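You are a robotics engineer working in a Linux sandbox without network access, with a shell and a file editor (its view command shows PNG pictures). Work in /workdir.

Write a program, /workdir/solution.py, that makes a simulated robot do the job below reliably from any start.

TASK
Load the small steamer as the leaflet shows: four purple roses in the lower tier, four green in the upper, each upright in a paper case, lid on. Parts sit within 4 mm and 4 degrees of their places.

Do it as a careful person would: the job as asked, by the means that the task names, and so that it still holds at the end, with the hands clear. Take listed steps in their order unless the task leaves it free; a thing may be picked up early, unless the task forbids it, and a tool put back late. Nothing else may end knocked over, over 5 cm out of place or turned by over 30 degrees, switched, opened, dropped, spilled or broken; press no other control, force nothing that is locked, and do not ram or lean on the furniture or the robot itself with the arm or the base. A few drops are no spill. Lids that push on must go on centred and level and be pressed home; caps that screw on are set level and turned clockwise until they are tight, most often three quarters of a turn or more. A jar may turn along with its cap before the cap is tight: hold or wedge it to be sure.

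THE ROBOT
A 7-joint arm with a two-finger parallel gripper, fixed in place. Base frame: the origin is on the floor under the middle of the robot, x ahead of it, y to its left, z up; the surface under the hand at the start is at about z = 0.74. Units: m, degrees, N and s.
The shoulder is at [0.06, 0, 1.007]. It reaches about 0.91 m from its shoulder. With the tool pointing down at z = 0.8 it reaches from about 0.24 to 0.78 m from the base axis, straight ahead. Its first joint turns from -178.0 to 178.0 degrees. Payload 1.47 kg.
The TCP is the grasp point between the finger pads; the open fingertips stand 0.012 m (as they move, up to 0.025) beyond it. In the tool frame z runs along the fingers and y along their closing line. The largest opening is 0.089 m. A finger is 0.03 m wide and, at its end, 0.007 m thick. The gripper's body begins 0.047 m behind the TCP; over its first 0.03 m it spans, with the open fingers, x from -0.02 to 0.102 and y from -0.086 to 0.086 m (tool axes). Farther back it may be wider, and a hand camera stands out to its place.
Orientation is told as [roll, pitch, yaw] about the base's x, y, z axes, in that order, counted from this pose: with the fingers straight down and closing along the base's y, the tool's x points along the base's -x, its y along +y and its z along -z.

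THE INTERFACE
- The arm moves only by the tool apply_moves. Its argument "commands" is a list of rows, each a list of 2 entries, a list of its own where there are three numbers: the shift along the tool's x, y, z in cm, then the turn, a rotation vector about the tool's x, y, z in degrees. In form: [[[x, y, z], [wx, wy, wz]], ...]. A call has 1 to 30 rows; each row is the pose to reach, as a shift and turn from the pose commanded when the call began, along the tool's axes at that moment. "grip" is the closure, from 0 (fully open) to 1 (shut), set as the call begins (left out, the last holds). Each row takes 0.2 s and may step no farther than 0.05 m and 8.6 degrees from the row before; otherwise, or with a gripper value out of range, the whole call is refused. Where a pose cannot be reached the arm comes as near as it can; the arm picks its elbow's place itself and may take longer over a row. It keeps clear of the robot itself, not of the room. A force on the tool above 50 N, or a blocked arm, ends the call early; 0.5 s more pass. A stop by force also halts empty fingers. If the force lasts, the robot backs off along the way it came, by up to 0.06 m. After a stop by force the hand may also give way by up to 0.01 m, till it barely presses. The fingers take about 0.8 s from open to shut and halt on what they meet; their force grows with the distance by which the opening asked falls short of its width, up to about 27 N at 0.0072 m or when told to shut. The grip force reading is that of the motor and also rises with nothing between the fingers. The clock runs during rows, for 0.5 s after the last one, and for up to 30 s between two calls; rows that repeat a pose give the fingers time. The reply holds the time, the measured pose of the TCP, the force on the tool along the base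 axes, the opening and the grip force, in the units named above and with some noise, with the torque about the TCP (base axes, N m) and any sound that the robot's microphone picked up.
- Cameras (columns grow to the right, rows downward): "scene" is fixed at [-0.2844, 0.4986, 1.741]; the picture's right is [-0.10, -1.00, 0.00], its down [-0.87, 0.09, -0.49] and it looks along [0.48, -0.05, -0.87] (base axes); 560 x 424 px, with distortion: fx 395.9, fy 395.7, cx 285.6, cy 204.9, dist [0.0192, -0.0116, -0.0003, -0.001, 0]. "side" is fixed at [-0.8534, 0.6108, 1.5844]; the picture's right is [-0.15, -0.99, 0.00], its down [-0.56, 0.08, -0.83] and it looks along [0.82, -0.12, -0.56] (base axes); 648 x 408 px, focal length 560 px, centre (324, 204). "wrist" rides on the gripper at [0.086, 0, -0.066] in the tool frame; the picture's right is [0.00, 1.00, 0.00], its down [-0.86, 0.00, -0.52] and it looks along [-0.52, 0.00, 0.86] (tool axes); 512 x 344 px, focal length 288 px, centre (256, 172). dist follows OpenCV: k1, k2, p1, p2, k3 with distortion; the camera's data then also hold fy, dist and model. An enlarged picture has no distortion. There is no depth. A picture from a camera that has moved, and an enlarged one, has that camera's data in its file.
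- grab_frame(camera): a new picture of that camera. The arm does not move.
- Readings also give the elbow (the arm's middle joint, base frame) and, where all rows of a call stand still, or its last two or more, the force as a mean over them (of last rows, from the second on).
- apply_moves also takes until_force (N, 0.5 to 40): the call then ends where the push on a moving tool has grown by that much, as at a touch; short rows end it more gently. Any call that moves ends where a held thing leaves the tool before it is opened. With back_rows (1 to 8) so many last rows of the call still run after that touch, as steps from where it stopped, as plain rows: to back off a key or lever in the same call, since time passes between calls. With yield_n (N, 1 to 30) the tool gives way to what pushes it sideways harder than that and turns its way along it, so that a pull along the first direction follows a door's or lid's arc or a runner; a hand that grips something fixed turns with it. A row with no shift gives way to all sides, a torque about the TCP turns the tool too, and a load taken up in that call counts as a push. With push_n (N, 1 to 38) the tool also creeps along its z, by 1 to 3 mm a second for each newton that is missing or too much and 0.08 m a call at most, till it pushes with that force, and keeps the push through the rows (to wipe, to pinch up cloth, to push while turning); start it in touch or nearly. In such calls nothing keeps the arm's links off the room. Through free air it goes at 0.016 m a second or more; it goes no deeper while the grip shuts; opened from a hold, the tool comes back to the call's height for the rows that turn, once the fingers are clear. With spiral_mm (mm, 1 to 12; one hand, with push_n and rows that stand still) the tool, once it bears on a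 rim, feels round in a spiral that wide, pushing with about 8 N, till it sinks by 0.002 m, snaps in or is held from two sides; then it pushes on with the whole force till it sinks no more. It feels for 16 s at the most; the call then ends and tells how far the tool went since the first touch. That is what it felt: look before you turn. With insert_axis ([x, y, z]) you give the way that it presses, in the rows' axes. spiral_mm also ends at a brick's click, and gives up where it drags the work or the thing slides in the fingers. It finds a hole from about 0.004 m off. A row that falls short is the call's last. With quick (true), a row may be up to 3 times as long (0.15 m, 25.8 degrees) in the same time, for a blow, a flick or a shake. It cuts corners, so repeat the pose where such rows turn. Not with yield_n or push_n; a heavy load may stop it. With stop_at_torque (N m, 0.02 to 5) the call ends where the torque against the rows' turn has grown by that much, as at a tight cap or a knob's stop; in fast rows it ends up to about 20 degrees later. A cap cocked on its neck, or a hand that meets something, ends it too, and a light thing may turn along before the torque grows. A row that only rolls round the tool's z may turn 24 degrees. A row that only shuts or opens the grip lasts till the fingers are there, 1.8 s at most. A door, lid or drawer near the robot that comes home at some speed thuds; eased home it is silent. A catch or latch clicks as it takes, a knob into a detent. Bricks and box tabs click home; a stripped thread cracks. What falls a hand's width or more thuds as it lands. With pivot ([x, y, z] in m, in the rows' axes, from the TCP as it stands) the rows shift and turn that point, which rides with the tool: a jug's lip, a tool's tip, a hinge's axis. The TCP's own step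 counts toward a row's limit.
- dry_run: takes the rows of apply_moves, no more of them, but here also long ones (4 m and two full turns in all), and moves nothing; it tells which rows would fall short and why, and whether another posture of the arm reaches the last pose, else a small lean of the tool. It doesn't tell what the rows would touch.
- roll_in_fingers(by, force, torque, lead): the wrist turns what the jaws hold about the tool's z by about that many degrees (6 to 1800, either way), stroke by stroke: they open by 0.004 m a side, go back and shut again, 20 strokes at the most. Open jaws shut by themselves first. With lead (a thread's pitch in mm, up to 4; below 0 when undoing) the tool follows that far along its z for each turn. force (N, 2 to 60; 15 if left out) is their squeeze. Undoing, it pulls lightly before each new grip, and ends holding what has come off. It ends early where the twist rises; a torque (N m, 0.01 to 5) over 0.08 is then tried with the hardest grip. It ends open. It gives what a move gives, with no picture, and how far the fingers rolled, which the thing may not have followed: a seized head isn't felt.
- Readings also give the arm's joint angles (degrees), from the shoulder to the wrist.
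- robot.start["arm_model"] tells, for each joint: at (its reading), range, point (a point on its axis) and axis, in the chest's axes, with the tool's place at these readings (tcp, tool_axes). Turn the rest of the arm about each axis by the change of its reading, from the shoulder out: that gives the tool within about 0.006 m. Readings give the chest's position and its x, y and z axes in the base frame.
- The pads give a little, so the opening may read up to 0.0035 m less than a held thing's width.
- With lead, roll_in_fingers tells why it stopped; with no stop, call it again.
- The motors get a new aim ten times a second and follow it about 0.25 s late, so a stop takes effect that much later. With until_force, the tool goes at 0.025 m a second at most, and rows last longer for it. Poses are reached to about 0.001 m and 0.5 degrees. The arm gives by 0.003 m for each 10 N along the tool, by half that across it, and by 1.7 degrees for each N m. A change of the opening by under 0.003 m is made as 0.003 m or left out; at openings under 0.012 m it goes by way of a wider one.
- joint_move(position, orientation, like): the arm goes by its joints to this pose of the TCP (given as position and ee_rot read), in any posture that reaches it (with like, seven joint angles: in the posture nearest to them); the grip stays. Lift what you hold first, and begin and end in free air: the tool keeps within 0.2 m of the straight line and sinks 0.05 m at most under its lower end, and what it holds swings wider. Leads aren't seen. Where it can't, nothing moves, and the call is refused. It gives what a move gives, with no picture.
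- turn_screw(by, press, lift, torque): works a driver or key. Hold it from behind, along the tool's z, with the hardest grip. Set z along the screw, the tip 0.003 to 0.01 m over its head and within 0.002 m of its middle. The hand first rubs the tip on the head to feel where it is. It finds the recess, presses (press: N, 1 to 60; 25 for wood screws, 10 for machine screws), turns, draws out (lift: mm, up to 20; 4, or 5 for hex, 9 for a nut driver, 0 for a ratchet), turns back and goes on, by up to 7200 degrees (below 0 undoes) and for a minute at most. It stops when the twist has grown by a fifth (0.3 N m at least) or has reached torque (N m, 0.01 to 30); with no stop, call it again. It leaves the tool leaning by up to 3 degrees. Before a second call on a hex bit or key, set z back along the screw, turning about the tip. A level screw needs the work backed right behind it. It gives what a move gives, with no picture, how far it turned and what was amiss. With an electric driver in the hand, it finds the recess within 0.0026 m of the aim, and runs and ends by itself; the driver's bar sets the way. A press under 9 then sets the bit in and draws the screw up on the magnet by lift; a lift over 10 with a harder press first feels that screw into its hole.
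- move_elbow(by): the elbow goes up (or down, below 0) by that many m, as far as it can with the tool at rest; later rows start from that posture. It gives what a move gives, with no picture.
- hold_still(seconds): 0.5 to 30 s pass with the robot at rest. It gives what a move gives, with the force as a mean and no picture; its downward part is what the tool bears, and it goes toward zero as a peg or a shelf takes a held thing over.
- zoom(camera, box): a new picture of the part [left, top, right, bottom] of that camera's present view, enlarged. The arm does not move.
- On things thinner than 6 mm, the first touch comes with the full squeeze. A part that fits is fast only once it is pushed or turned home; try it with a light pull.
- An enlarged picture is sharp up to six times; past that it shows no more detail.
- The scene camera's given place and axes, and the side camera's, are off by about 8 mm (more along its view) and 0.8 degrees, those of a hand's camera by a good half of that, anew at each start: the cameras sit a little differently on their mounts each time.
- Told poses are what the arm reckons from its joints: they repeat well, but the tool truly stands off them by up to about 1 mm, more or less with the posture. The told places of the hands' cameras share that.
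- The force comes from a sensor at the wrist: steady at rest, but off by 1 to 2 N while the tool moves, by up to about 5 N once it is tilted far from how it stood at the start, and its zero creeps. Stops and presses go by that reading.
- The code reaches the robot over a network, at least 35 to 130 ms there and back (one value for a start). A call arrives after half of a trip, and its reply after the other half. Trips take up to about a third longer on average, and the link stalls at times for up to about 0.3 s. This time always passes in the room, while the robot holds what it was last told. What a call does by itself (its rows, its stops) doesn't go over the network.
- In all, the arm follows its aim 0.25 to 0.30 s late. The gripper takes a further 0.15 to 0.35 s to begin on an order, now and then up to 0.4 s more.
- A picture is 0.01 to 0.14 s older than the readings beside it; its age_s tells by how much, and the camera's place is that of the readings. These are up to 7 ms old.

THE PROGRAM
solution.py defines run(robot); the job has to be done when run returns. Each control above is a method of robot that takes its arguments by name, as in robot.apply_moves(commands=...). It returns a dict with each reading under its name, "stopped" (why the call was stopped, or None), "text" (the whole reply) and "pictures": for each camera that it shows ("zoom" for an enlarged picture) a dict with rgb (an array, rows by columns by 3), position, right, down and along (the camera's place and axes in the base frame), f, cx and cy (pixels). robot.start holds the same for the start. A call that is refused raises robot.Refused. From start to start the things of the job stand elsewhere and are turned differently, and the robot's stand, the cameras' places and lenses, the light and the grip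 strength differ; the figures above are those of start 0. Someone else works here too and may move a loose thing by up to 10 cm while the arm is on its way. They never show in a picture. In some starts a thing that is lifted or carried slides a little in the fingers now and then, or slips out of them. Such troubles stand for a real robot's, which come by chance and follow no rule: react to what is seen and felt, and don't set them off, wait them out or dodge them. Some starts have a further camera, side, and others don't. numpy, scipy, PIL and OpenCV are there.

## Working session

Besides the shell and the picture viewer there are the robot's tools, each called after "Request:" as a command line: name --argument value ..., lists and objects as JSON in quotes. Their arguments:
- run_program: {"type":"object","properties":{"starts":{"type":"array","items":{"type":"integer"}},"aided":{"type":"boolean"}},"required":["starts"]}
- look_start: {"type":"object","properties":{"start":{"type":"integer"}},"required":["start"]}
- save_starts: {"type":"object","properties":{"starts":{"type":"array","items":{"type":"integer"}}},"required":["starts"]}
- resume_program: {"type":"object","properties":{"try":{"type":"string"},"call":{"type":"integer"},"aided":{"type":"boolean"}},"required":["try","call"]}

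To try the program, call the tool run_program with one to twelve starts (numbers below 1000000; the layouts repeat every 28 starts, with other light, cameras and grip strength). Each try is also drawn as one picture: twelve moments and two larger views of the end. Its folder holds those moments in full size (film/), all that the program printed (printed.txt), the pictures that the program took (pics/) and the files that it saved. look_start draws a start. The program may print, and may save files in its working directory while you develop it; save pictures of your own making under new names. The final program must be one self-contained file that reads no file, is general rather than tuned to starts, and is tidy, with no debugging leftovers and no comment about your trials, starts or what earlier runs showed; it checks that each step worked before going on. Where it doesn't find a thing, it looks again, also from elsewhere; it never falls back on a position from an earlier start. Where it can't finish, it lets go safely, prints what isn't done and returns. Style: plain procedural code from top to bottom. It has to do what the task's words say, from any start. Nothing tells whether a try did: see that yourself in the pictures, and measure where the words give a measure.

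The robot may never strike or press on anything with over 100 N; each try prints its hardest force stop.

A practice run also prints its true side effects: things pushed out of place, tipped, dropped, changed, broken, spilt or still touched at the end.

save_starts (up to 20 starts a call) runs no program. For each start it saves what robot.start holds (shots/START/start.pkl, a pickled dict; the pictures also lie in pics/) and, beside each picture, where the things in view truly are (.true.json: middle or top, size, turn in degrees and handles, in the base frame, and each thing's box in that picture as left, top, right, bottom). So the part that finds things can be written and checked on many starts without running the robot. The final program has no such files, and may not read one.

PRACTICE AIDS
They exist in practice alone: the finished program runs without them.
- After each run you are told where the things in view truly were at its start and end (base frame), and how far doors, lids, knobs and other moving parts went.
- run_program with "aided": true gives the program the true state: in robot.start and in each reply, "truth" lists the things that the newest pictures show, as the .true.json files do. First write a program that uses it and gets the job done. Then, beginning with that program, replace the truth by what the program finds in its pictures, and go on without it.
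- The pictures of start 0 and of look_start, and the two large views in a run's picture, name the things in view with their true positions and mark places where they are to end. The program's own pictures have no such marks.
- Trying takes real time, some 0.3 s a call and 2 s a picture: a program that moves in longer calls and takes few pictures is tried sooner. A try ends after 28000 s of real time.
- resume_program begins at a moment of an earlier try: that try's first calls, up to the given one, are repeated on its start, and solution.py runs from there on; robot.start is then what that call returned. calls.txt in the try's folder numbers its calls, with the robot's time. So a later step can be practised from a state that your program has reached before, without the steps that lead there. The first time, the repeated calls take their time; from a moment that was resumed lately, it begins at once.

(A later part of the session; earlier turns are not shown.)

View /workdir/v/end42.png

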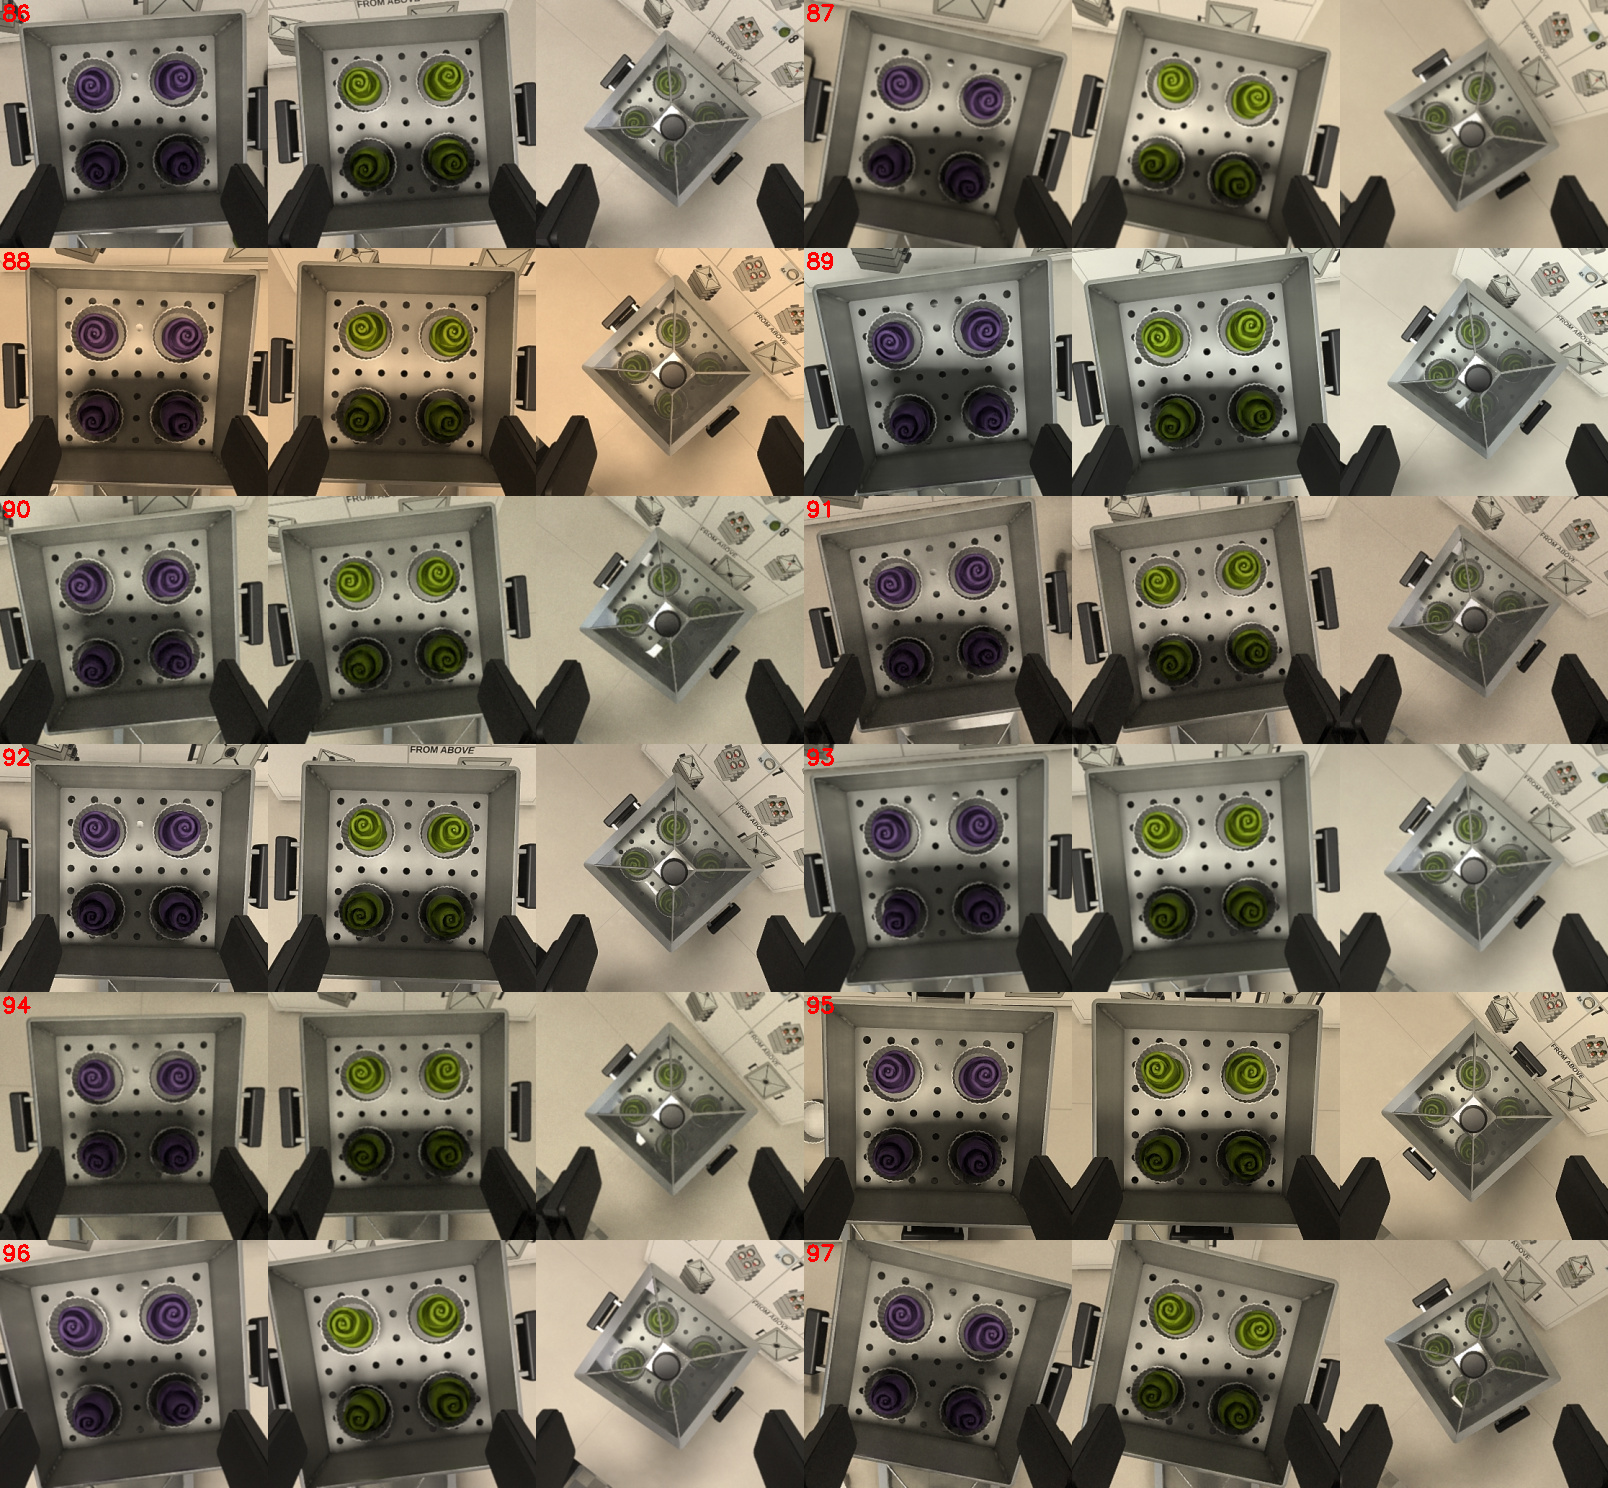

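Request:
run_program --starts '[98,99,100,101,102,103,104,105]' --aided false

```text
start 98: the program ran to its end; ended at 991 s after 471 calls; force stops 0; side effects: none; picture: runs/043_start98/film.png
truly, at the start (base frame, m): small steamer pan middle [0.48, 0.445, 0.77], turned -40.0 degrees; small steamer tier middle [0.279, 0.62, 0.776], turned 43.0 degrees; paper case middle [0.24, 0.424, 0.748], turned 140.0 degrees; purple dough rose middle [0.544, 0.249, 0.758], turned 87.0 degrees; paper case middle [0.18, 0.477, 0.748], turned -25.0 degrees; purple dough rose middle [0.552, -0.055, 0.758], turned -108.0 degrees; paper case middle [0.087, 0.572, 0.748], turned -114.0 degrees; purple dough rose middle [0.656, -0.168, 0.758], turned 44.0 degrees; paper case middle [0.121, 0.753, 0.748], turned 161.0 degrees; purple dough rose middle [0.661, 0.336, 0.758], turned 130.0 degrees; small steamer tier middle [0.766, 0.169, 0.776], turned 100.0 degrees; paper case middle [0.183, 0.363, 0.748], turned -34.0 degrees; green dough rose middle [0.44, 0.103, 0.758], turned 136.0 degrees; paper case middle [0.114, 0.405, 0.748], turned -141.0 degrees; green dough rose middle [0.588, 0.312, 0.758], turned 26.0 degrees; paper case middle [0.02, 0.504, 0.748], turned 18.0 degrees
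truly, at the end (base frame, m): small steamer pan middle [0.481, 0.444, 0.77], turned -39.0 degrees; small steamer tier middle [0.481, 0.443, 0.825], turned -39.0 degrees; paper case middle [0.475, 0.5, 0.873], turned 74.0 degrees; purple dough rose middle [0.488, 0.388, 0.825], turned 73.0 degrees; paper case middle [0.537, 0.449, 0.873], turned -160.0 degrees; purple dough rose middle [0.425, 0.439, 0.825], turned -53.0 degrees; paper case middle [0.488, 0.388, 0.812], turned 23.0 degrees; purple dough rose middle [0.475, 0.5, 0.825], turned 159.0 degrees; paper case middle [0.537, 0.449, 0.812], turned 84.0 degrees; purple dough rose middle [0.537, 0.449, 0.825], turned 91.0 degrees; small steamer tier middle [0.481, 0.444, 0.886], turned 141.0 degrees; paper case middle [0.425, 0.438, 0.873], turned 161.0 degrees; green dough rose middle [0.425, 0.439, 0.886], turned 171.0 degrees; paper case middle [0.487, 0.388, 0.873], turned -25.0 degrees; green dough rose middle [0.474, 0.5, 0.886], turned 49.0 degrees; paper case middle [0.425, 0.439, 0.812], turned 44.0 degrees
The steamer is loaded.

start 99: the program ran to its end; ended at 1191 s after 592 calls; force stops 0; side effects: none; picture: runs/043_start99/film.png
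truly, at the start (base frame, m): small steamer pan middle [0.552, 0.436, 0.77], turned -37.0 degrees; small steamer tier middle [0.326, 0.732, 0.776], turned 44.0 degrees; paper case middle [0.226, 0.333, 0.748], turned -24.0 degrees; purple dough rose middle [0.503, 0.192, 0.758], turned 133.0 degrees; paper case middle [0.417, 0.596, 0.748], turned 118.0 degrees; purple dough rose middle [0.555, 0.097, 0.758], turned -20.0 degrees; paper case middle [0.147, 0.579, 0.748], turned 2.0 degrees; purple dough rose middle [0.619, 0.153, 0.758], turned 103.0 degrees; paper case middle [0.074, 0.51, 0.748], turned 26.0 degrees; purple dough rose middle [0.708, 0.055, 0.758], turned -145.0 degrees; small steamer tier middle [0.738, 0.233, 0.776], turned -49.0 degrees; paper case middle [0.349, 0.506, 0.748], turned -51.0 degrees; green dough rose middle [0.458, 0.128, 0.758], turned -149.0 degrees; paper case middle [0.197, 0.431, 0.748], turned 48.0 degrees; green dough rose middle [0.601, 0.007, 0.758], turned 53.0 degrees; paper case middle [0.3, 0.408, 0.748], turned 19.0 degrees
truly, at the end (base frame, m): small steamer pan middle [0.553, 0.436, 0.77], turned -37.0 degrees; small steamer tier middle [0.553, 0.437, 0.886], turned -36.0 degrees; paper case middle [0.497, 0.427, 0.873], turned -173.0 degrees; purple dough rose middle [0.497, 0.428, 0.825], turned -164.0 degrees; paper case middle [0.544, 0.492, 0.812], turned 116.0 degrees; purple dough rose middle [0.561, 0.379, 0.825], turned 59.0 degrees; paper case middle [0.56, 0.38, 0.812], turned 143.0 degrees; paper case middle [0.607, 0.444, 0.873], turned -112.0 degrees; purple dough rose middle [0.609, 0.445, 0.825], turned -128.0 degrees; small steamer tier middle [0.553, 0.436, 0.825], turned -37.0 degrees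; paper case middle [0.496, 0.427, 0.812], turned 79.0 degrees; green dough rose middle [0.497, 0.429, 0.886], turned -114.0 degrees; paper case middle [0.56, 0.38, 0.873], turned -36.0 degrees; green dough rose middle [0.561, 0.381, 0.886], turned 122.0 degrees; paper case middle [0.544, 0.493, 0.873], turned -8.0 degrees; green dough rose middle [0.608, 0.444, 0.886], turned 113.0 degrees
Setback: the pictures of the tier do not agree
Setback: the purple rose is not in the hand
The steamer is loaded.

start 100: the program ran to its end; ended at 1067 s after 501 calls; force stops 0; side effects: none; picture: runs/043_start100/film.png
truly, at the start (base frame, m): small steamer pan middle [0.688, 0.056, 0.77], turned -93.0 degrees; small steamer tier middle [0.677, 0.349, 0.776], turned -110.0 degrees; paper case middle [0.496, 0.22, 0.748], turned -106.0 degrees; purple dough rose middle [0.465, -0.075, 0.758], turned -113.0 degrees; paper case middle [0.365, 0.422, 0.748], turned -110.0 degrees; purple dough rose middle [0.532, -0.28, 0.758], turned -83.0 degrees; paper case middle [0.48, 0.367, 0.748], turned -45.0 degrees; purple dough rose middle [0.643, -0.376, 0.758], turned 174.0 degrees; paper case middle [0.503, 0.486, 0.748], turned -39.0 degrees; purple dough rose middle [0.513, -0.191, 0.758], turned -142.0 degrees; small steamer tier middle [0.658, -0.205, 0.776], turned -90.0 degrees; paper case middle [0.412, 0.217, 0.748], turned 100.0 degrees; green dough rose middle [0.404, -0.176, 0.758], turned 179.0 degrees; paper case middle [0.386, 0.307, 0.748], turned -36.0 degrees; green dough rose middle [0.542, -0.366, 0.758], turned 56.0 degrees; paper case middle [0.586, 0.624, 0.748], turned -135.0 degrees
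truly, at the end (base frame, m): small steamer pan middle [0.688, 0.056, 0.77], turned -93.0 degrees; small steamer tier middle [0.689, 0.056, 0.886], turned -94.0 degrees; paper case middle [0.726, 0.014, 0.873], turned -119.0 degrees; purple dough rose middle [0.647, 0.017, 0.825], turned -112.0 degrees; paper case middle [0.731, 0.093, 0.873], turned -66.0 degrees; purple dough rose middle [0.726, 0.014, 0.825], turned -66.0 degrees; paper case middle [0.646, 0.019, 0.812], turned -173.0 degrees; purple dough rose middle [0.732, 0.093, 0.825], turned -115.0 degrees; paper case middle [0.726, 0.015, 0.812], turned -132.0 degrees; purple dough rose middle [0.651, 0.098, 0.825], turned 65.0 degrees; small steamer tier middle [0.689, 0.056, 0.825], turned 86.0 degrees; paper case middle [0.646, 0.019, 0.873], turned 9.0 degrees; green dough rose middle [0.647, 0.018, 0.886], turned -160.0 degrees; paper case middle [0.651, 0.098, 0.873], turned 124.0 degrees; green dough rose middle [0.725, 0.013, 0.886], turned 48.0 degrees; paper case middle [0.731, 0.094, 0.812], turned -154.0 degrees
The steamer is loaded.

start 101: the program ran to its end; ended at 1280 s after 661 calls; force stops 0; side effects: none; picture: runs/043_start101/film.png
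truly, at the start (base frame, m): small steamer pan middle [0.529, 0.502, 0.77], turned -42.0 degrees; small steamer tier middle [0.327, 0.674, 0.776], turned -45.0 degrees; paper case middle [0.31, 0.468, 0.748], turned 78.0 degrees; purple dough rose middle [0.531, 0.259, 0.758], turned -25.0 degrees; paper case middle [0.215, 0.591, 0.748], turned -111.0 degrees; purple dough rose middle [0.611, 0.33, 0.758], turned -57.0 degrees; paper case middle [-0.001, 0.674, 0.748], turned 111.0 degrees; purple dough rose middle [0.877, 0.055, 0.758], turned -157.0 degrees; paper case middle [0.214, 0.816, 0.748], turned 100.0 degrees; purple dough rose middle [0.582, 0.197, 0.758], turned -39.0 degrees; small steamer tier middle [0.801, 0.245, 0.776], turned 144.0 degrees; paper case middle [0.233, 0.384, 0.748], turned -36.0 degrees; green dough rose middle [0.547, 0.077, 0.758], turned -168.0 degrees; paper case middle [0.159, 0.45, 0.748], turned -148.0 degrees; green dough rose middle [0.661, 0.156, 0.758], turned 150.0 degrees; paper case middle [0.118, 0.541, 0.748], turned -11.0 degrees
truly, at the end (base frame, m): small steamer pan middle [0.529, 0.502, 0.77], turned -42.0 degrees; small steamer tier middle [0.53, 0.502, 0.825], turned -42.0 degrees; paper case middle [0.526, 0.56, 0.873], turned 48.0 degrees; purple dough rose middle [0.475, 0.499, 0.825], turned 168.0 degrees; paper case middle [0.473, 0.498, 0.812], turned -3.0 degrees; paper case middle [0.526, 0.558, 0.812], turned 101.0 degrees; purple dough rose middle [0.585, 0.504, 0.825], turned -170.0 degrees; paper case middle [0.586, 0.505, 0.812], turned 22.0 degrees; purple dough rose middle [0.531, 0.445, 0.825], turned 16.0 degrees; small steamer tier middle [0.531, 0.503, 0.886], turned 138.0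 degrees; paper case middle [0.474, 0.5, 0.873], turned 2.0 degrees; green dough rose middle [0.533, 0.447, 0.886], turned -87.0 degrees; paper case middle [0.533, 0.448, 0.873], turned -19.0 degrees; green dough rose middle [0.526, 0.559, 0.886], turned -104.0 degrees; paper case middle [0.586, 0.506, 0.873], turned -34.0 degrees; green dough rose middle [0.473, 0.499, 0.886], turned -174.0 degrees
Setback: the lid does not sit right
The steamer is loaded.

start 102: the program ran to its end; ended at 1102 s after 541 calls; force stops 0; side effects: none; picture: runs/043_start102/film.png
truly, at the start (base frame, m): small steamer pan middle [0.533, 0.433, 0.77], turned 47.0 degrees; small steamer tier middle [0.295, 0.698, 0.776], turned -43.0 degrees; paper case middle [0.348, 0.515, 0.748], turned 120.0 degrees; purple dough rose middle [0.431, 0.163, 0.758], turned 128.0 degrees; paper case middle [0.264, 0.473, 0.748], turned -13.0 degrees; purple dough rose middle [0.543, 0.169, 0.758], turned -138.0 degrees; paper case middle [0.185, 0.552, 0.748], turned -14.0 degrees; purple dough rose middle [0.648, 0.1, 0.758], turned -131.0 degrees; paper case middle [0.096, 0.688, 0.748], turned -24.0 degrees; purple dough rose middle [0.804, 0.102, 0.758], turned 177.0 degrees; small steamer tier middle [0.68, 0.248, 0.776], turned -45.0 degrees; paper case middle [0.207, 0.353, 0.748], turned -148.0 degrees; green dough rose middle [0.515, 0.074, 0.758], turned 58.0 degrees; paper case middle [0.159, 0.461, 0.748], turned -39.0 degrees; green dough rose middle [0.629, -0.085, 0.758], turned 2.0 degrees; paper case middle [0.048, 0.526, 0.748], turned -26.0 degrees
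truly, at the end (base frame, m): small steamer pan middle [0.533, 0.433, 0.77], turned 47.0 degrees; small steamer tier middle [0.534, 0.434, 0.886], turned -133.0 degrees; paper case middle [0.535, 0.377, 0.812], turned -27.0 degrees; purple dough rose middle [0.478, 0.432, 0.825], turned -162.0 degrees; paper case middle [0.531, 0.489, 0.873], turned 81.0 degrees; purple dough rose middle [0.535, 0.377, 0.825], turned 179.0 degrees; paper case middle [0.477, 0.43, 0.812], turned 141.0 degrees; purple dough rose middle [0.531, 0.488, 0.825], turned -42.0 degrees; paper case middle [0.59, 0.435, 0.812], turned -83.0 degrees; purple dough rose middle [0.59, 0.434, 0.825], turned 170.0 degrees; small steamer tier middle [0.534, 0.433, 0.825], turned 47.0 degrees; paper case middle [0.478, 0.431, 0.873], turned -109.0 degrees; green dough rose middle [0.476, 0.43, 0.886], turned 41.0 degrees; paper case middle [0.536, 0.377, 0.873], turned 92.0 degrees; green dough rose middle [0.531, 0.489, 0.886], turned 109.0 degrees; paper case middle [0.59, 0.437, 0.873], turned -54.0 degrees
Setback: the green rose is not in the hand
The steamer is loaded.

start 103: the program ran to its end; ended at 1077 s after 498 calls; force stops 0; side effects: none; picture: runs/043_start103/film.png
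truly, at the start (base frame, m): small steamer pan middle [0.696, -0.043, 0.77], turned 96.0 degrees; small steamer tier middle [0.67, 0.231, 0.776], turned -100.0 degrees; paper case middle [0.447, 0.112, 0.748], turned -96.0 degrees; purple dough rose middle [0.714, -0.25, 0.758], turned -122.0 degrees; paper case middle [0.51, 0.259, 0.748], turned -77.0 degrees; purple dough rose middle [0.587, -0.259, 0.758], turned 110.0 degrees; paper case middle [0.342, 0.114, 0.748], turned -70.0 degrees; purple dough rose middle [0.416, -0.42, 0.758], turned 38.0 degrees; paper case middle [0.421, 0.496, 0.748], turned -115.0 degrees; purple dough rose middle [0.515, -0.418, 0.758], turned -155.0 degrees; small steamer tier middle [0.737, -0.452, 0.776], turned -111.0 degrees; paper case middle [0.513, 0.344, 0.748], turned 74.0 degrees; green dough rose middle [0.468, -0.153, 0.758], turned 179.0 degrees; paper case middle [0.583, 0.441, 0.748], turned -1.0 degrees; green dough rose middle [0.405, -0.178, 0.758], turned -75.0 degrees; paper case middle [0.413, 0.294, 0.748], turned -49.0 degrees
truly, at the end (base frame, m): small steamer pan middle [0.696, -0.043, 0.77], turned 96.0 degrees; small steamer tier middle [0.696, -0.043, 0.825], turned -85.0 degrees; paper case middle [0.66, -0.086, 0.873], turned -162.0 degrees; purple dough rose middle [0.74, -0.079, 0.825], turned -155.0 degrees; paper case middle [0.739, -0.081, 0.873], turned 156.0 degrees; purple dough rose middle [0.66, -0.088, 0.825], turned 7.0 degrees; paper case middle [0.653, -0.008, 0.873], turned -42.0 degrees; purple dough rose middle [0.654, -0.007, 0.825], turned 135.0 degrees; paper case middle [0.733, -0.001, 0.812], turned -93.0 degrees; purple dough rose middle [0.732, -0.002, 0.825],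 turned -63.0 degrees; small steamer tier middle [0.697, -0.044, 0.886], turned -85.0 degrees; paper case middle [0.66, -0.086, 0.812], turned -139.0 degrees; green dough rose middle [0.66, -0.086, 0.886], turned 121.0 degrees; paper case middle [0.74, -0.08, 0.812], turned -75.0 degrees; green dough rose middle [0.652, -0.007, 0.886], turned -30.0 degrees; paper case middle [0.732, 0.0, 0.873], turned -113.0 degrees
Setback: the paper case has moved
The steamer is loaded.

start 104: the program ran to its end; ended at 1234 s after 611 calls; force stops 0; side effects: none; picture: runs/043_start104/film.png
truly, at the start (base frame, m): small steamer pan middle [0.65, 0.057, 0.77], turned -91.0 degrees; small steamer tier middle [0.626, 0.364, 0.776], turned 4.0 degrees; paper case middle [0.445, 0.22, 0.748], turned -106.0 degrees; purple dough rose middle [0.423, -0.089, 0.758], turned 44.0 degrees; paper case middle [0.453, 0.312, 0.748], turned -73.0 degrees; purple dough rose middle [0.484, -0.206, 0.758], turned -27.0 degrees; paper case middle [0.453, 0.399, 0.748], turned -56.0 degrees; purple dough rose middle [0.394, -0.233, 0.758], turned 117.0 degrees; paper case middle [0.489, 0.558, 0.748], turned -125.0 degrees; purple dough rose middle [0.408, -0.344, 0.758], turned -82.0 degrees; small steamer tier middle [0.62, -0.223, 0.776], turned -94.0 degrees; paper case middle [0.355, 0.228, 0.748], turned -88.0 degrees; green dough rose middle [0.339, -0.068, 0.758], turned 130.0 degrees; paper case middle [0.366, 0.312, 0.748], turned -73.0 degrees; green dough rose middle [0.326, -0.159, 0.758], turned -14.0 degrees; paper case middle [0.358, 0.403, 0.748], turned -64.0 degrees
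truly, at the end (base frame, m): small steamer pan middle [0.65, 0.057, 0.77], turned -91.0 degrees; small steamer tier middle [0.65, 0.056, 0.886], turned 90.0 degrees; paper case middle [0.69, 0.017, 0.873], turned -106.0 degrees; purple dough rose middle [0.61, 0.016, 0.825], turned 59.0 degrees; paper case middle [0.611, 0.017, 0.812], turned 179.0 degrees; purple dough rose middle [0.689, 0.017, 0.825], turned 19.0 degrees; paper case middle [0.611, 0.096, 0.812], turned 122.0 degrees; purple dough rose middle [0.611, 0.095, 0.825], turned 156.0 degrees; paper case middle [0.69, 0.096, 0.812], turned -134.0 degrees; purple dough rose middle [0.689, 0.095, 0.825], turned 59.0 degrees; small steamer tier middle [0.65, 0.057, 0.825], turned 90.0 degrees; paper case middle [0.611, 0.018, 0.873], turned -177.0 degrees; green dough rose middle [0.61, 0.017, 0.886], turned -137.0 degrees; paper case middle [0.611, 0.096, 0.873], turned -61.0 degrees; green dough rose middle [0.611, 0.095, 0.886], turned 53.0 degrees; paper case middle [0.69, 0.095, 0.873], turned -134.0 degrees
Setback: the paper case is not in the hand
Setback: the green rose has slid in the fingers
The steamer is loaded.

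start 105: the program ran to its end; ended at 1043 s after 522 calls; force stops 0; side effects: none; picture: runs/043_start105/film.png
truly, at the start (base frame, m): small steamer pan middle [0.459, 0.436, 0.77], turned 147.0 degrees; small steamer tier middle [0.197, 0.71, 0.776], turned 155.0 degrees; paper case middle [0.257, 0.397, 0.748], turned -71.0 degrees; purple dough rose middle [0.445, 0.106, 0.758], turned 22.0 degrees; paper case middle [0.011, 0.643, 0.748], turned -113.0 degrees; purple dough rose middle [0.536, 0.197, 0.758], turned 134.0 degrees; paper case middle [0.293, 0.532, 0.748], turned 166.0 degrees; purple dough rose middle [0.613, 0.339, 0.758], turned -5.0 degrees; paper case middle [0.085, 0.579, 0.748], turned 38.0 degrees; purple dough rose middle [0.58, 0.025, 0.758], turned 51.0 degrees; small steamer tier middle [0.751, 0.201, 0.776], turned -130.0 degrees; paper case middle [0.156, 0.37, 0.748], turned 73.0 degrees; green dough rose middle [0.552, 0.278, 0.758], turned -148.0 degrees; paper case middle [0.17, 0.48, 0.748], turned 142.0 degrees; green dough rose middle [0.466, 0.012, 0.758], turned -152.0 degrees; paper case middle [-0.016, 0.501, 0.748], turned 68.0 degrees
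truly, at the end (base frame, m): small steamer pan middle [0.459, 0.437, 0.77], turned 147.0 degrees; small steamer tier middle [0.461, 0.436, 0.886], turned -32.0 degrees; paper case middle [0.471, 0.383, 0.873], turned -128.0 degrees; purple dough rose middle [0.406, 0.426, 0.825], turned 59.0 degrees; paper case middle [0.515, 0.448, 0.812], turned -163.0 degrees; purple dough rose middle [0.472, 0.38, 0.825], turned 99.0 degrees; paper case middle [0.405, 0.425, 0.812], turned -34.0 degrees; purple dough rose middle [0.515, 0.448, 0.825], turned -84.0 degrees; paper case middle [0.471, 0.382, 0.812], turned -84.0 degrees; purple dough rose middle [0.449, 0.491, 0.825], turned -163.0 degrees; small steamer tier middle [0.46, 0.437, 0.825], turned 147.0 degrees; paper case middle [0.406, 0.425, 0.873], turned -84.0 degrees; green dough rose middle [0.447, 0.49, 0.886], turned -99.0 degrees; paper case middle [0.449, 0.492, 0.873], turned -123.0 degrees; green dough rose middle [0.405, 0.425, 0.886], turned -99.0 degrees; paper case middle [0.514, 0.448, 0.873], turned -84.0 degrees
The steamer is loaded.
```

Request:
run_program --starts '[106,107,108,109,110,111,112,113]' --aided false

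```text
start 106: the program ran to its end; ended at 1082 s after 522 calls; force stops 0; side effects: none; picture: runs/044_start106/film.png
truly, at the start (base frame, m): small steamer pan middle [0.628, -0.071, 0.77], turned 173.0 degrees; small steamer tier middle [0.609, 0.323, 0.776], turned -82.0 degrees; paper case middle [0.46, 0.11, 0.748], turned -105.0 degrees; purple dough rose middle [0.484, -0.213, 0.758], turned -100.0 degrees; paper case middle [0.405, 0.458, 0.748], turned -36.0 degrees; purple dough rose middle [0.474, -0.325, 0.758], turned -16.0 degrees; paper case middle [0.545, 0.079, 0.748], turned -8.0 degrees; purple dough rose middle [0.54, -0.623, 0.758], turned 89.0 degrees; paper case middle [0.437, 0.323, 0.748], turned -2.0 degrees; purple dough rose middle [0.422, -0.494, 0.758], turned -14.0 degrees; small steamer tier middle [0.639, -0.328, 0.776], turned -77.0 degrees; paper case middle [0.348, 0.051, 0.748], turned -92.0 degrees; green dough rose middle [0.387, -0.236, 0.758], turned 81.0 degrees; paper case middle [0.362, 0.158, 0.748], turned -91.0 degrees; green dough rose middle [0.321, -0.326, 0.758], turned 68.0 degrees; paper case middle [0.464, 0.249, 0.748], turned -179.0 degrees
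truly, at the end (base frame, m): small steamer pan middle [0.628, -0.072, 0.77], turned 173.0 degrees; small steamer tier middle [0.629, -0.072, 0.886], turned 174.0 degrees; paper case middle [0.672, -0.037, 0.873], turned -4.0 degrees; purple dough rose middle [0.593, -0.028, 0.825], turned -18.0 degrees; paper case middle [0.661, -0.117, 0.812], turned -89.0 degrees; purple dough rose middle [0.583, -0.106, 0.825], turned -34.0 degrees; paper case middle [0.593, -0.029, 0.812], turned 141.0 degrees; purple dough rose middle [0.664, -0.116, 0.825], turned 100.0 degrees; paper case middle [0.672, -0.038, 0.812], turned 62.0 degrees; purple dough rose middle [0.672, -0.038, 0.825], turned 81.0 degrees; small steamer tier middle [0.629, -0.073, 0.825], turned -7.0 degrees; paper case middle [0.593, -0.027, 0.873], turned 116.0 degrees; green dough rose middle [0.593, -0.026, 0.886], turned 44.0 degrees; paper case middle [0.585, -0.107, 0.873], turned 13.0 degrees; green dough rose middle [0.585, -0.107, 0.886], turned 108.0 degrees; paper case middle [0.584, -0.107, 0.812], turned 76.0 degrees
Setback: the tier has moved
The steamer is loaded.

start 107: the program ran to its end; ended at 1099 s after 556 calls; force stops 0; side effects: none; picture: runs/044_start107/film.png
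truly, at the start (base frame, m): small steamer pan middle [0.66, 0.065, 0.77], turned -93.0 degrees; small steamer tier middle [0.631, 0.324, 0.776], turned 92.0 degrees; paper case middle [0.476, 0.236, 0.748], turned -85.0 degrees; purple dough rose middle [0.4, -0.124, 0.758], turned -9.0 degrees; paper case middle [0.35, 0.304, 0.748], turned -106.0 degrees; purple dough rose middle [0.361, -0.222, 0.758], turned -95.0 degrees; paper case middle [0.674, 0.498, 0.748], turned 130.0 degrees; purple dough rose middle [0.601, -0.49, 0.758], turned -11.0 degrees; paper case middle [0.447, 0.362, 0.748], turned -161.0 degrees; purple dough rose middle [0.489, -0.172, 0.758], turned -1.0 degrees; small steamer tier middle [0.633, -0.189, 0.776], turned -87.0 degrees; paper case middle [0.357, 0.216, 0.748], turned -147.0 degrees; green dough rose middle [0.494, -0.308, 0.758], turned -65.0 degrees; paper case middle [0.429, 0.476, 0.748], turned -18.0 degrees; green dough rose middle [0.633, -0.407, 0.758], turned 35.0 degrees; paper case middle [0.329, 0.413, 0.748], turned -147.0 degrees
truly, at the end (base frame, m): small steamer pan middle [0.66, 0.065, 0.77], turned -93.0 degrees; small steamer tier middle [0.661, 0.065, 0.886], turned 87.0 degrees; paper case middle [0.703, 0.102, 0.873], turned -9.0 degrees; purple dough rose middle [0.619, 0.027, 0.825], turned 17.0 degrees; paper case middle [0.698, 0.024, 0.873], turned -126.0 degrees; purple dough rose middle [0.623, 0.107, 0.825], turned 155.0 degrees; paper case middle [0.701, 0.102, 0.812], turned 114.0 degrees; purple dough rose middle [0.7, 0.102, 0.825], turned 63.0 degrees; paper case middle [0.62, 0.028, 0.812], turned 75.0 degrees; purple dough rose middle [0.699, 0.023, 0.825], turned 32.0 degrees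; small steamer tier middle [0.661, 0.065, 0.825], turned 87.0 degrees; paper case middle [0.624, 0.106, 0.873], turned 31.0 degrees; green dough rose middle [0.494, -0.308, 0.758], turned -65.0 degrees; paper case middle [0.698, 0.023, 0.812], turned -81.0 degrees; green dough rose middle [0.633, -0.407, 0.758], turned 35.0 degrees; paper case middle [0.543, 0.176, 0.748], turned -24.0 degrees
Setback: the paper case is not in the hand
Setback: there is no way to take the paper case
Setback: the paper case has moved
Setback: there is no way to take the paper case
Setback: there is no way to take the paper case
Setback: there is no way to take the paper case
Setback: there is no way to take the paper case
Setback: the paper case has moved
Setback: there is no way to take the paper case
Setback: there is no way to take the paper case
Setback: the paper case has moved
Setback: there is no way to take the paper case
Not done: the green roses, the lid

start 108: the program ran to its end; ended at 1155 s after 551 calls; force stops 0; side effects: none; picture: runs/044_start108/film.png
truly, at the start (base frame, m): small steamer pan middle [0.433, 0.519, 0.77], turned -47.0 degrees; small steamer tier middle [0.145, 0.81, 0.776], turned -61.0 degrees; paper case middle [0.328, 0.725, 0.748], turned 122.0 degrees; purple dough rose middle [0.415, 0.282, 0.758], turned -158.0 degrees; paper case middle [0.056, 0.499, 0.748], turned 98.0 degrees; purple dough rose middle [0.51, 0.244, 0.758], turned 114.0 degrees; paper case middle [0.089, 0.623, 0.748], turned 23.0 degrees; purple dough rose middle [0.737, 0.066, 0.758], turned -45.0 degrees; paper case middle [0.225, 0.551, 0.748], turned -137.0 degrees; purple dough rose middle [0.695, 0.126, 0.758], turned 100.0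 degrees; small steamer tier middle [0.639, 0.335, 0.776], turned -52.0 degrees; paper case middle [0.124, 0.441, 0.748], turned -42.0 degrees; green dough rose middle [0.567, 0.128, 0.758], turned 130.0 degrees; paper case middle [-0.069, 0.609, 0.748], turned 5.0 degrees; green dough rose middle [0.414, 0.183, 0.758], turned -68.0 degrees; paper case middle [-0.006, 0.557, 0.748], turned 131.0 degrees
truly, at the end (base frame, m): small steamer pan middle [0.433, 0.519, 0.77], turned -47.0 degrees; small steamer tier middle [0.434, 0.52, 0.886], turned -47.0 degrees; paper case middle [0.435, 0.577, 0.812], turned 141.0 degrees; purple dough rose middle [0.433, 0.464, 0.825], turned -150.0 degrees; paper case middle [0.378, 0.522, 0.873], turned 120.0 degrees; purple dough rose middle [0.376, 0.522, 0.825], turned -45.0 degrees; paper case middle [0.378, 0.522, 0.812], turned 142.0 degrees; purple dough rose middle [0.436, 0.575, 0.825], turned 70.0 degrees; paper case middle [0.436, 0.575, 0.873], turned -104.0 degrees; purple dough rose middle [0.49, 0.516, 0.825], turned 86.0 degrees; small steamer tier middle [0.433, 0.52, 0.825], turned -47.0 degrees; paper case middle [0.432, 0.464, 0.873], turned 72.0 degrees; green dough rose middle [0.489, 0.518, 0.886], turned 71.0 degrees; paper case middle [0.431, 0.464, 0.812], turned 117.0 degrees; green dough rose middle [0.378, 0.522, 0.886], turned 163.0 degrees; paper case middle [0.489, 0.518, 0.873], turned -24.0 degrees
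Setback: the paper case is not in the hand
Setback: the green rose is not in the hand
The steamer is loaded.

start 109: the program ran to its end; ended at 1190 s after 571 calls; force stops 0; side effects: none; picture: runs/044_start109/film.png
truly, at the start (base frame, m): small steamer pan middle [0.553, 0.408, 0.77], turned -47.0 degrees; small steamer tier middle [0.323, 0.63, 0.776], turned -37.0 degrees; paper case middle [0.315, 0.401, 0.748], turned -64.0 degrees; purple dough rose middle [0.596, 0.209, 0.758], turned 42.0 degrees; paper case middle [0.254, 0.49, 0.748], turned -34.0 degrees; purple dough rose middle [0.517, 0.179, 0.758], turned 33.0 degrees; paper case middle [0.197, 0.549, 0.748], turned 36.0 degrees; purple dough rose middle [0.69, 0.149, 0.758], turned 98.0 degrees; paper case middle [0.132, 0.746, 0.748], turned 44.0 degrees; purple dough rose middle [0.74, -0.112, 0.758], turned 20.0 degrees; small steamer tier middle [0.876, 0.175, 0.776], turned 135.0 degrees; paper case middle [0.24, 0.341, 0.748], turned 130.0 degrees; green dough rose middle [0.699, 0.311, 0.758], turned 115.0 degrees; paper case middle [0.198, 0.421, 0.748], turned -57.0 degrees; green dough rose middle [0.453, 0.121, 0.758], turned 119.0 degrees; paper case middle [0.123, 0.471, 0.748], turned -6.0 degrees
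truly, at the end (base frame, m): small steamer pan middle [0.553, 0.408, 0.77], turned -47.0 degrees; small steamer tier middle [0.554, 0.409, 0.825], turned -47.0 degrees; paper case middle [0.555, 0.464, 0.873], turned -108.0 degrees; purple dough rose middle [0.551, 0.353, 0.825], turned -86.0 degrees; paper case middle [0.498, 0.41, 0.812], turned 132.0 degrees; purple dough rose middle [0.497, 0.41, 0.825], turned -40.0 degrees; paper case middle [0.553, 0.352, 0.812], turned -31.0 degrees; purple dough rose middle [0.554, 0.465, 0.825], turned 155.0 degrees; paper case middle [0.557, 0.464, 0.812], turned 85.0 degrees; purple dough rose middle [0.61, 0.406, 0.825], turned 23.0 degrees; small steamer tier middle [0.553, 0.409, 0.886], turned 133.0 degrees; paper case middle [0.497, 0.408, 0.873], turned -35.0 degrees; green dough rose middle [0.556, 0.464, 0.886], turned 107.0 degrees; paper case middle [0.552, 0.352, 0.873], turned 69.0 degrees; green dough rose middle [0.498, 0.41, 0.886], turned -126.0 degrees; paper case middle [0.609, 0.405, 0.873], turned -28.0 degrees
Setback: the paper case is not in the hand
Setback: the paper case is not in the hand
Setback: the paper case is not in the hand
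Setback: the purple rose has moved
The steamer is loaded.

start 110: the program ran to its end; ended at 1127 s after 525 calls; force stops 0; side effects: none; picture: runs/044_start110/film.png
truly, at the start (base frame, m): small steamer pan middle [0.551, 0.456, 0.77], turned -41.0 degrees; small steamer tier middle [0.366, 0.703, 0.776], turned -46.0 degrees; paper case middle [0.352, 0.44, 0.748], turned -41.0 degrees; purple dough rose middle [0.673, -0.044, 0.758], turned 125.0 degrees; paper case middle [0.319, 0.537, 0.748], turned -4.0 degrees; purple dough rose middle [0.625, 0.091, 0.758], turned -9.0 degrees; paper case middle [0.236, 0.593, 0.748], turned -2.0 degrees; purple dough rose middle [0.705, 0.041, 0.758], turned -157.0 degrees; paper case middle [0.163, 0.656, 0.748], turned -44.0 degrees; purple dough rose middle [0.84, 0.024, 0.758], turned -137.0 degrees; small steamer tier middle [0.737, 0.251, 0.776], turned -37.0 degrees; paper case middle [0.247, 0.479, 0.748], turned -46.0 degrees; green dough rose middle [0.484, 0.153, 0.758], turned -77.0 degrees; paper case middle [0.193, 0.411, 0.748], turned 27.0 degrees; green dough rose middle [0.795, -0.088, 0.758], turned 151.0 degrees; paper case middle [0.12, 0.513, 0.748], turned 144.0 degrees
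truly, at the end (base frame, m): small steamer pan middle [0.551, 0.457, 0.77], turned -41.0 degrees; small steamer tier middle [0.551, 0.457, 0.886], turned -40.0 degrees; paper case middle [0.606, 0.461, 0.873], turned -8.0 degrees; purple dough rose middle [0.556, 0.4, 0.825], turned 54.0 degrees; paper case middle [0.496, 0.452, 0.812], turned 157.0 degrees; purple dough rose middle [0.494, 0.452, 0.825], turned 43.0 degrees; paper case middle [0.546, 0.512, 0.812], turned 49.0 degrees; purple dough rose middle [0.547, 0.513, 0.825], turned -62.0 degrees; paper case middle [0.607, 0.461, 0.812], turned -85.0 degrees; purple dough rose middle [0.606, 0.462, 0.825], turned -131.0 degrees; small steamer tier middle [0.551, 0.457, 0.825], turned -40.0 degrees; paper case middle [0.556, 0.401, 0.873], turned -151.0 degrees; green dough rose middle [0.494, 0.452, 0.886], turned 28.0 degrees; paper case middle [0.495, 0.452, 0.873], turned -147.0 degrees; green dough rose middle [0.606, 0.462, 0.886], turned 162.0 degrees; paper case middle [0.545, 0.514, 0.873], turned -139.0 degrees
Setback: the green rose has moved
The steamer is loaded.

start 111: the program ran to its end; ended at 797 s after 429 calls; force stops 0; side effects: none; picture: runs/044_start111/film.png
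truly, at the start (base frame, m): small steamer pan middle [0.618, -0.103, 0.77], turned -5.0 degrees; small steamer tier middle [0.638, 0.146, 0.776], turned -105.0 degrees; paper case middle [0.408, 0.059, 0.748], turned -77.0 degrees; purple dough rose middle [0.45, -0.252, 0.758], turned 14.0 degrees; paper case middle [0.475, 0.188, 0.748], turned 81.0 degrees; purple dough rose middle [0.578, -0.535, 0.758], turned -67.0 degrees; paper case middle [0.597, 0.364, 0.748], turned 90.0 degrees; purple dough rose middle [0.466, -0.399, 0.758], turned -90.0 degrees; paper case middle [0.373, 0.479, 0.748], turned 114.0 degrees; purple dough rose middle [0.353, -0.403, 0.758], turned -110.0 degrees; small steamer tier middle [0.62, -0.337, 0.776], turned -88.0 degrees; paper case middle [0.325, 0.05, 0.748], turned -82.0 degrees; green dough rose middle [0.358, -0.248, 0.758], turned -41.0 degrees; paper case middle [0.344, 0.2, 0.748], turned -174.0 degrees; green dough rose middle [0.457, -0.328, 0.758], turned -154.0 degrees; paper case middle [0.507, 0.473, 0.748], turned 161.0 degrees
truly, at the end (base frame, m): small steamer pan middle [0.619, -0.103, 0.77], turned -6.0 degrees; small steamer tier middle [0.618, -0.104, 0.825], turned 175.0 degrees; paper case middle [0.408, 0.059, 0.748], turned -77.0 degrees; purple dough rose middle [0.574, -0.141, 0.825], turned 66.0 degrees; paper case middle [0.583, -0.062, 0.812], turned -100.0 degrees; purple dough rose middle [0.653, -0.147, 0.825], turned -54.0 degrees; paper case middle [0.654, -0.148, 0.812], turned 20.0 degrees; purple dough rose middle [0.554, -0.201, 0.76], turned 174.0 degrees; paper case middle [0.575, -0.14, 0.812], turned -34.0 degrees; purple dough rose middle [0.662, -0.07, 0.825], turned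 -80.0 degrees; small steamer tier middle [0.62, -0.338, 0.776], turned -88.0 degrees; paper case middle [0.325, 0.05, 0.748], turned -82.0 degrees; green dough rose middle [0.358, -0.248, 0.758], turned -41.0 degrees; paper case middle [0.344, 0.2, 0.748], turned -174.0 degrees; green dough rose middle [0.457, -0.328, 0.758], turned -154.0 degrees; paper case middle [0.506, 0.474, 0.748], turned -165.0 degrees
Setback: the paper case is not in the hand
Setback: the purple rose is not in the hand
Setback: the purple rose is not in the hand
Setback: the purple rose lies where the hand has no room
Setback: the purple rose lies where the hand has no room
Setback: the purple rose lies where the hand has no room
Setback: the purple rose lies where the hand has no room
Setback: the purple rose lies where the hand has no room
Setback: the purple rose lies where the hand has no room
Setback: the purple rose lies where the hand has no room
Setback: the purple rose lies where the hand has no room
Setback: the purple rose lies where the hand has no room
Not done: the purple roses, the upper tier, the green roses, the lid

start 112: the program ran to its end; ended at 994 s after 482 calls; force stops 0; side effects: none; picture: runs/044_start112/film.png
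truly, at the start (base frame, m): small steamer pan middle [0.443, 0.487, 0.77], turned -47.0 degrees; small steamer tier middle [0.266, 0.668, 0.776], turned -46.0 degrees; paper case middle [0.237, 0.494, 0.748], turned -39.0 degrees; purple dough rose middle [0.51, 0.216, 0.758], turned -8.0 degrees; paper case middle [0.17, 0.541, 0.748], turned -28.0 degrees; purple dough rose middle [0.714, 0.087, 0.758], turned 23.0 degrees; paper case middle [0.08, 0.644, 0.748], turned -166.0 degrees; purple dough rose middle [0.667, -0.064, 0.758], turned -56.0 degrees; paper case middle [-0.014, 0.777, 0.748], turned 145.0 degrees; purple dough rose middle [0.552, 0.125, 0.758], turned 76.0 degrees; small steamer tier middle [0.665, 0.267, 0.776], turned -41.0 degrees; paper case middle [0.138, 0.458, 0.748], turned -56.0 degrees; green dough rose middle [0.414, 0.225, 0.758], turned 73.0 degrees; paper case middle [0.107, 0.797, 0.748], turned -64.0 degrees; green dough rose middle [0.449, 0.112, 0.758], turned 57.0 degrees; paper case middle [0.032, 0.52, 0.748], turned -29.0 degrees
truly, at the end (base frame, m): small steamer pan middle [0.443, 0.487, 0.77], turned -47.0 degrees; small steamer tier middle [0.442, 0.487, 0.825], turned -46.0 degrees; paper case middle [0.5, 0.486, 0.873], turned -71.0 degrees; purple dough rose middle [0.44, 0.431, 0.825], turned -44.0 degrees; paper case middle [0.444, 0.544, 0.873], turned -52.0 degrees; purple dough rose middle [0.444, 0.541, 0.825], turned 105.0 degrees; paper case middle [0.387, 0.488, 0.812], turned -96.0 degrees; purple dough rose middle [0.499, 0.486, 0.825], turned -46.0 degrees; paper case middle [0.444, 0.542, 0.812], turned 140.0 degrees; purple dough rose middle [0.386, 0.488, 0.825], turned 73.0 degrees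; small steamer tier middle [0.443, 0.487, 0.886], turned -46.0 degrees; paper case middle [0.443, 0.432, 0.873], turned -154.0 degrees; green dough rose middle [0.388, 0.488, 0.886], turned 93.0 degrees; paper case middle [0.499, 0.486, 0.812], turned -150.0 degrees; green dough rose middle [0.443, 0.431, 0.886], turned 93.0 degrees; paper case middle [0.388, 0.487, 0.873], turned 113.0 degrees
Setback: the tier has moved
The steamer is loaded.

start 113: the program ran to its end; ended at 1104 s after 511 calls; force stops 0; side effects: none; picture: runs/044_start113/film.png
truly, at the start (base frame, m): small steamer pan middle [0.671, -0.03, 0.77], turned -84.0 degrees; small steamer tier middle [0.661, 0.239, 0.776], turned -89.0 degrees; paper case middle [0.5, 0.118, 0.748], turned -88.0 degrees; purple dough rose middle [0.603, -0.207, 0.758], turned 121.0 degrees; paper case middle [0.513, 0.2, 0.748], turned -79.0 degrees; purple dough rose middle [0.714, -0.202, 0.758], turned 116.0 degrees; paper case middle [0.487, 0.295, 0.748], turned -79.0 degrees; purple dough rose middle [0.552, -0.397, 0.758], turned -66.0 degrees; paper case middle [0.496, 0.526, 0.748], turned -140.0 degrees; purple dough rose middle [0.491, -0.186, 0.758], turned -10.0 degrees; small steamer tier middle [0.737, -0.447, 0.776], turned 85.0 degrees; paper case middle [0.39, 0.147, 0.748], turned -102.0 degrees; green dough rose middle [0.453, -0.275, 0.758], turned -142.0 degrees; paper case middle [0.683, 0.416, 0.748], turned -46.0 degrees; green dough rose middle [0.368, -0.224, 0.758], turned -134.0 degrees; paper case middle [0.398, 0.24, 0.748], turned -66.0 degrees
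truly, at the end (base frame, m): small steamer pan middle [0.671, -0.03, 0.77], turned -84.0 degrees; small steamer tier middle [0.672, -0.03, 0.825], turned 96.0 degrees; paper case middle [0.715, -0.066, 0.873], turned -73.0 degrees; purple dough rose middle [0.636, -0.074, 0.825], turned -11.0 degrees; paper case middle [0.627, 0.005, 0.873], turned 67.0 degrees; purple dough rose middle [0.715, -0.066, 0.825], turned 27.0 degrees; paper case middle [0.637, -0.074, 0.812], turned 179.0 degrees; purple dough rose middle [0.707, 0.013, 0.825], turned 46.0 degrees; paper case middle [0.707, 0.014, 0.812], turned -141.0 degrees; purple dough rose middle [0.628, 0.005, 0.825], turned 94.0 degrees; small steamer tier middle [0.672, -0.03, 0.886], turned 96.0 degrees; paper case middle [0.636, -0.074, 0.873], turned -167.0 degrees; green dough rose middle [0.638, -0.074, 0.886], turned -177.0 degrees; paper case middle [0.716, -0.067, 0.812], turned -120.0 degrees; green dough rose middle [0.628, 0.006, 0.886], turned -164.0 degrees; paper case middle [0.707, 0.013, 0.873], turned 26.0 degrees
Setback: the paper case is not in the hand
Setback: there is no way to take the paper case
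Setback: there is no way to take the paper case
The steamer is loaded.
```

```bash
cd /workdir; for s in 107 111; do echo $s; ls runs/044_start$s/pics | grep png | sed 's/_wrist.png//' | tail -45 | tr '\n' ' '; echo; done
```

```text
107
502 504 506 509 512 515 517 519 523 525 527 529 531 534 537 539 541 543 545 547 550 552 555 557 560 562 565 568 570 572 574 576 580 583 585 587 589 592 594 596 599 601 603 606 608 
111
367 370 373 377 379 381 383 385 387 389 391 393 396 400 403 405 407 409 411 413 415 428 430 432 434 436 438 440 442 444 446 448 450 453 455 457 459 461 463 465 467 469 471 473 475 
```

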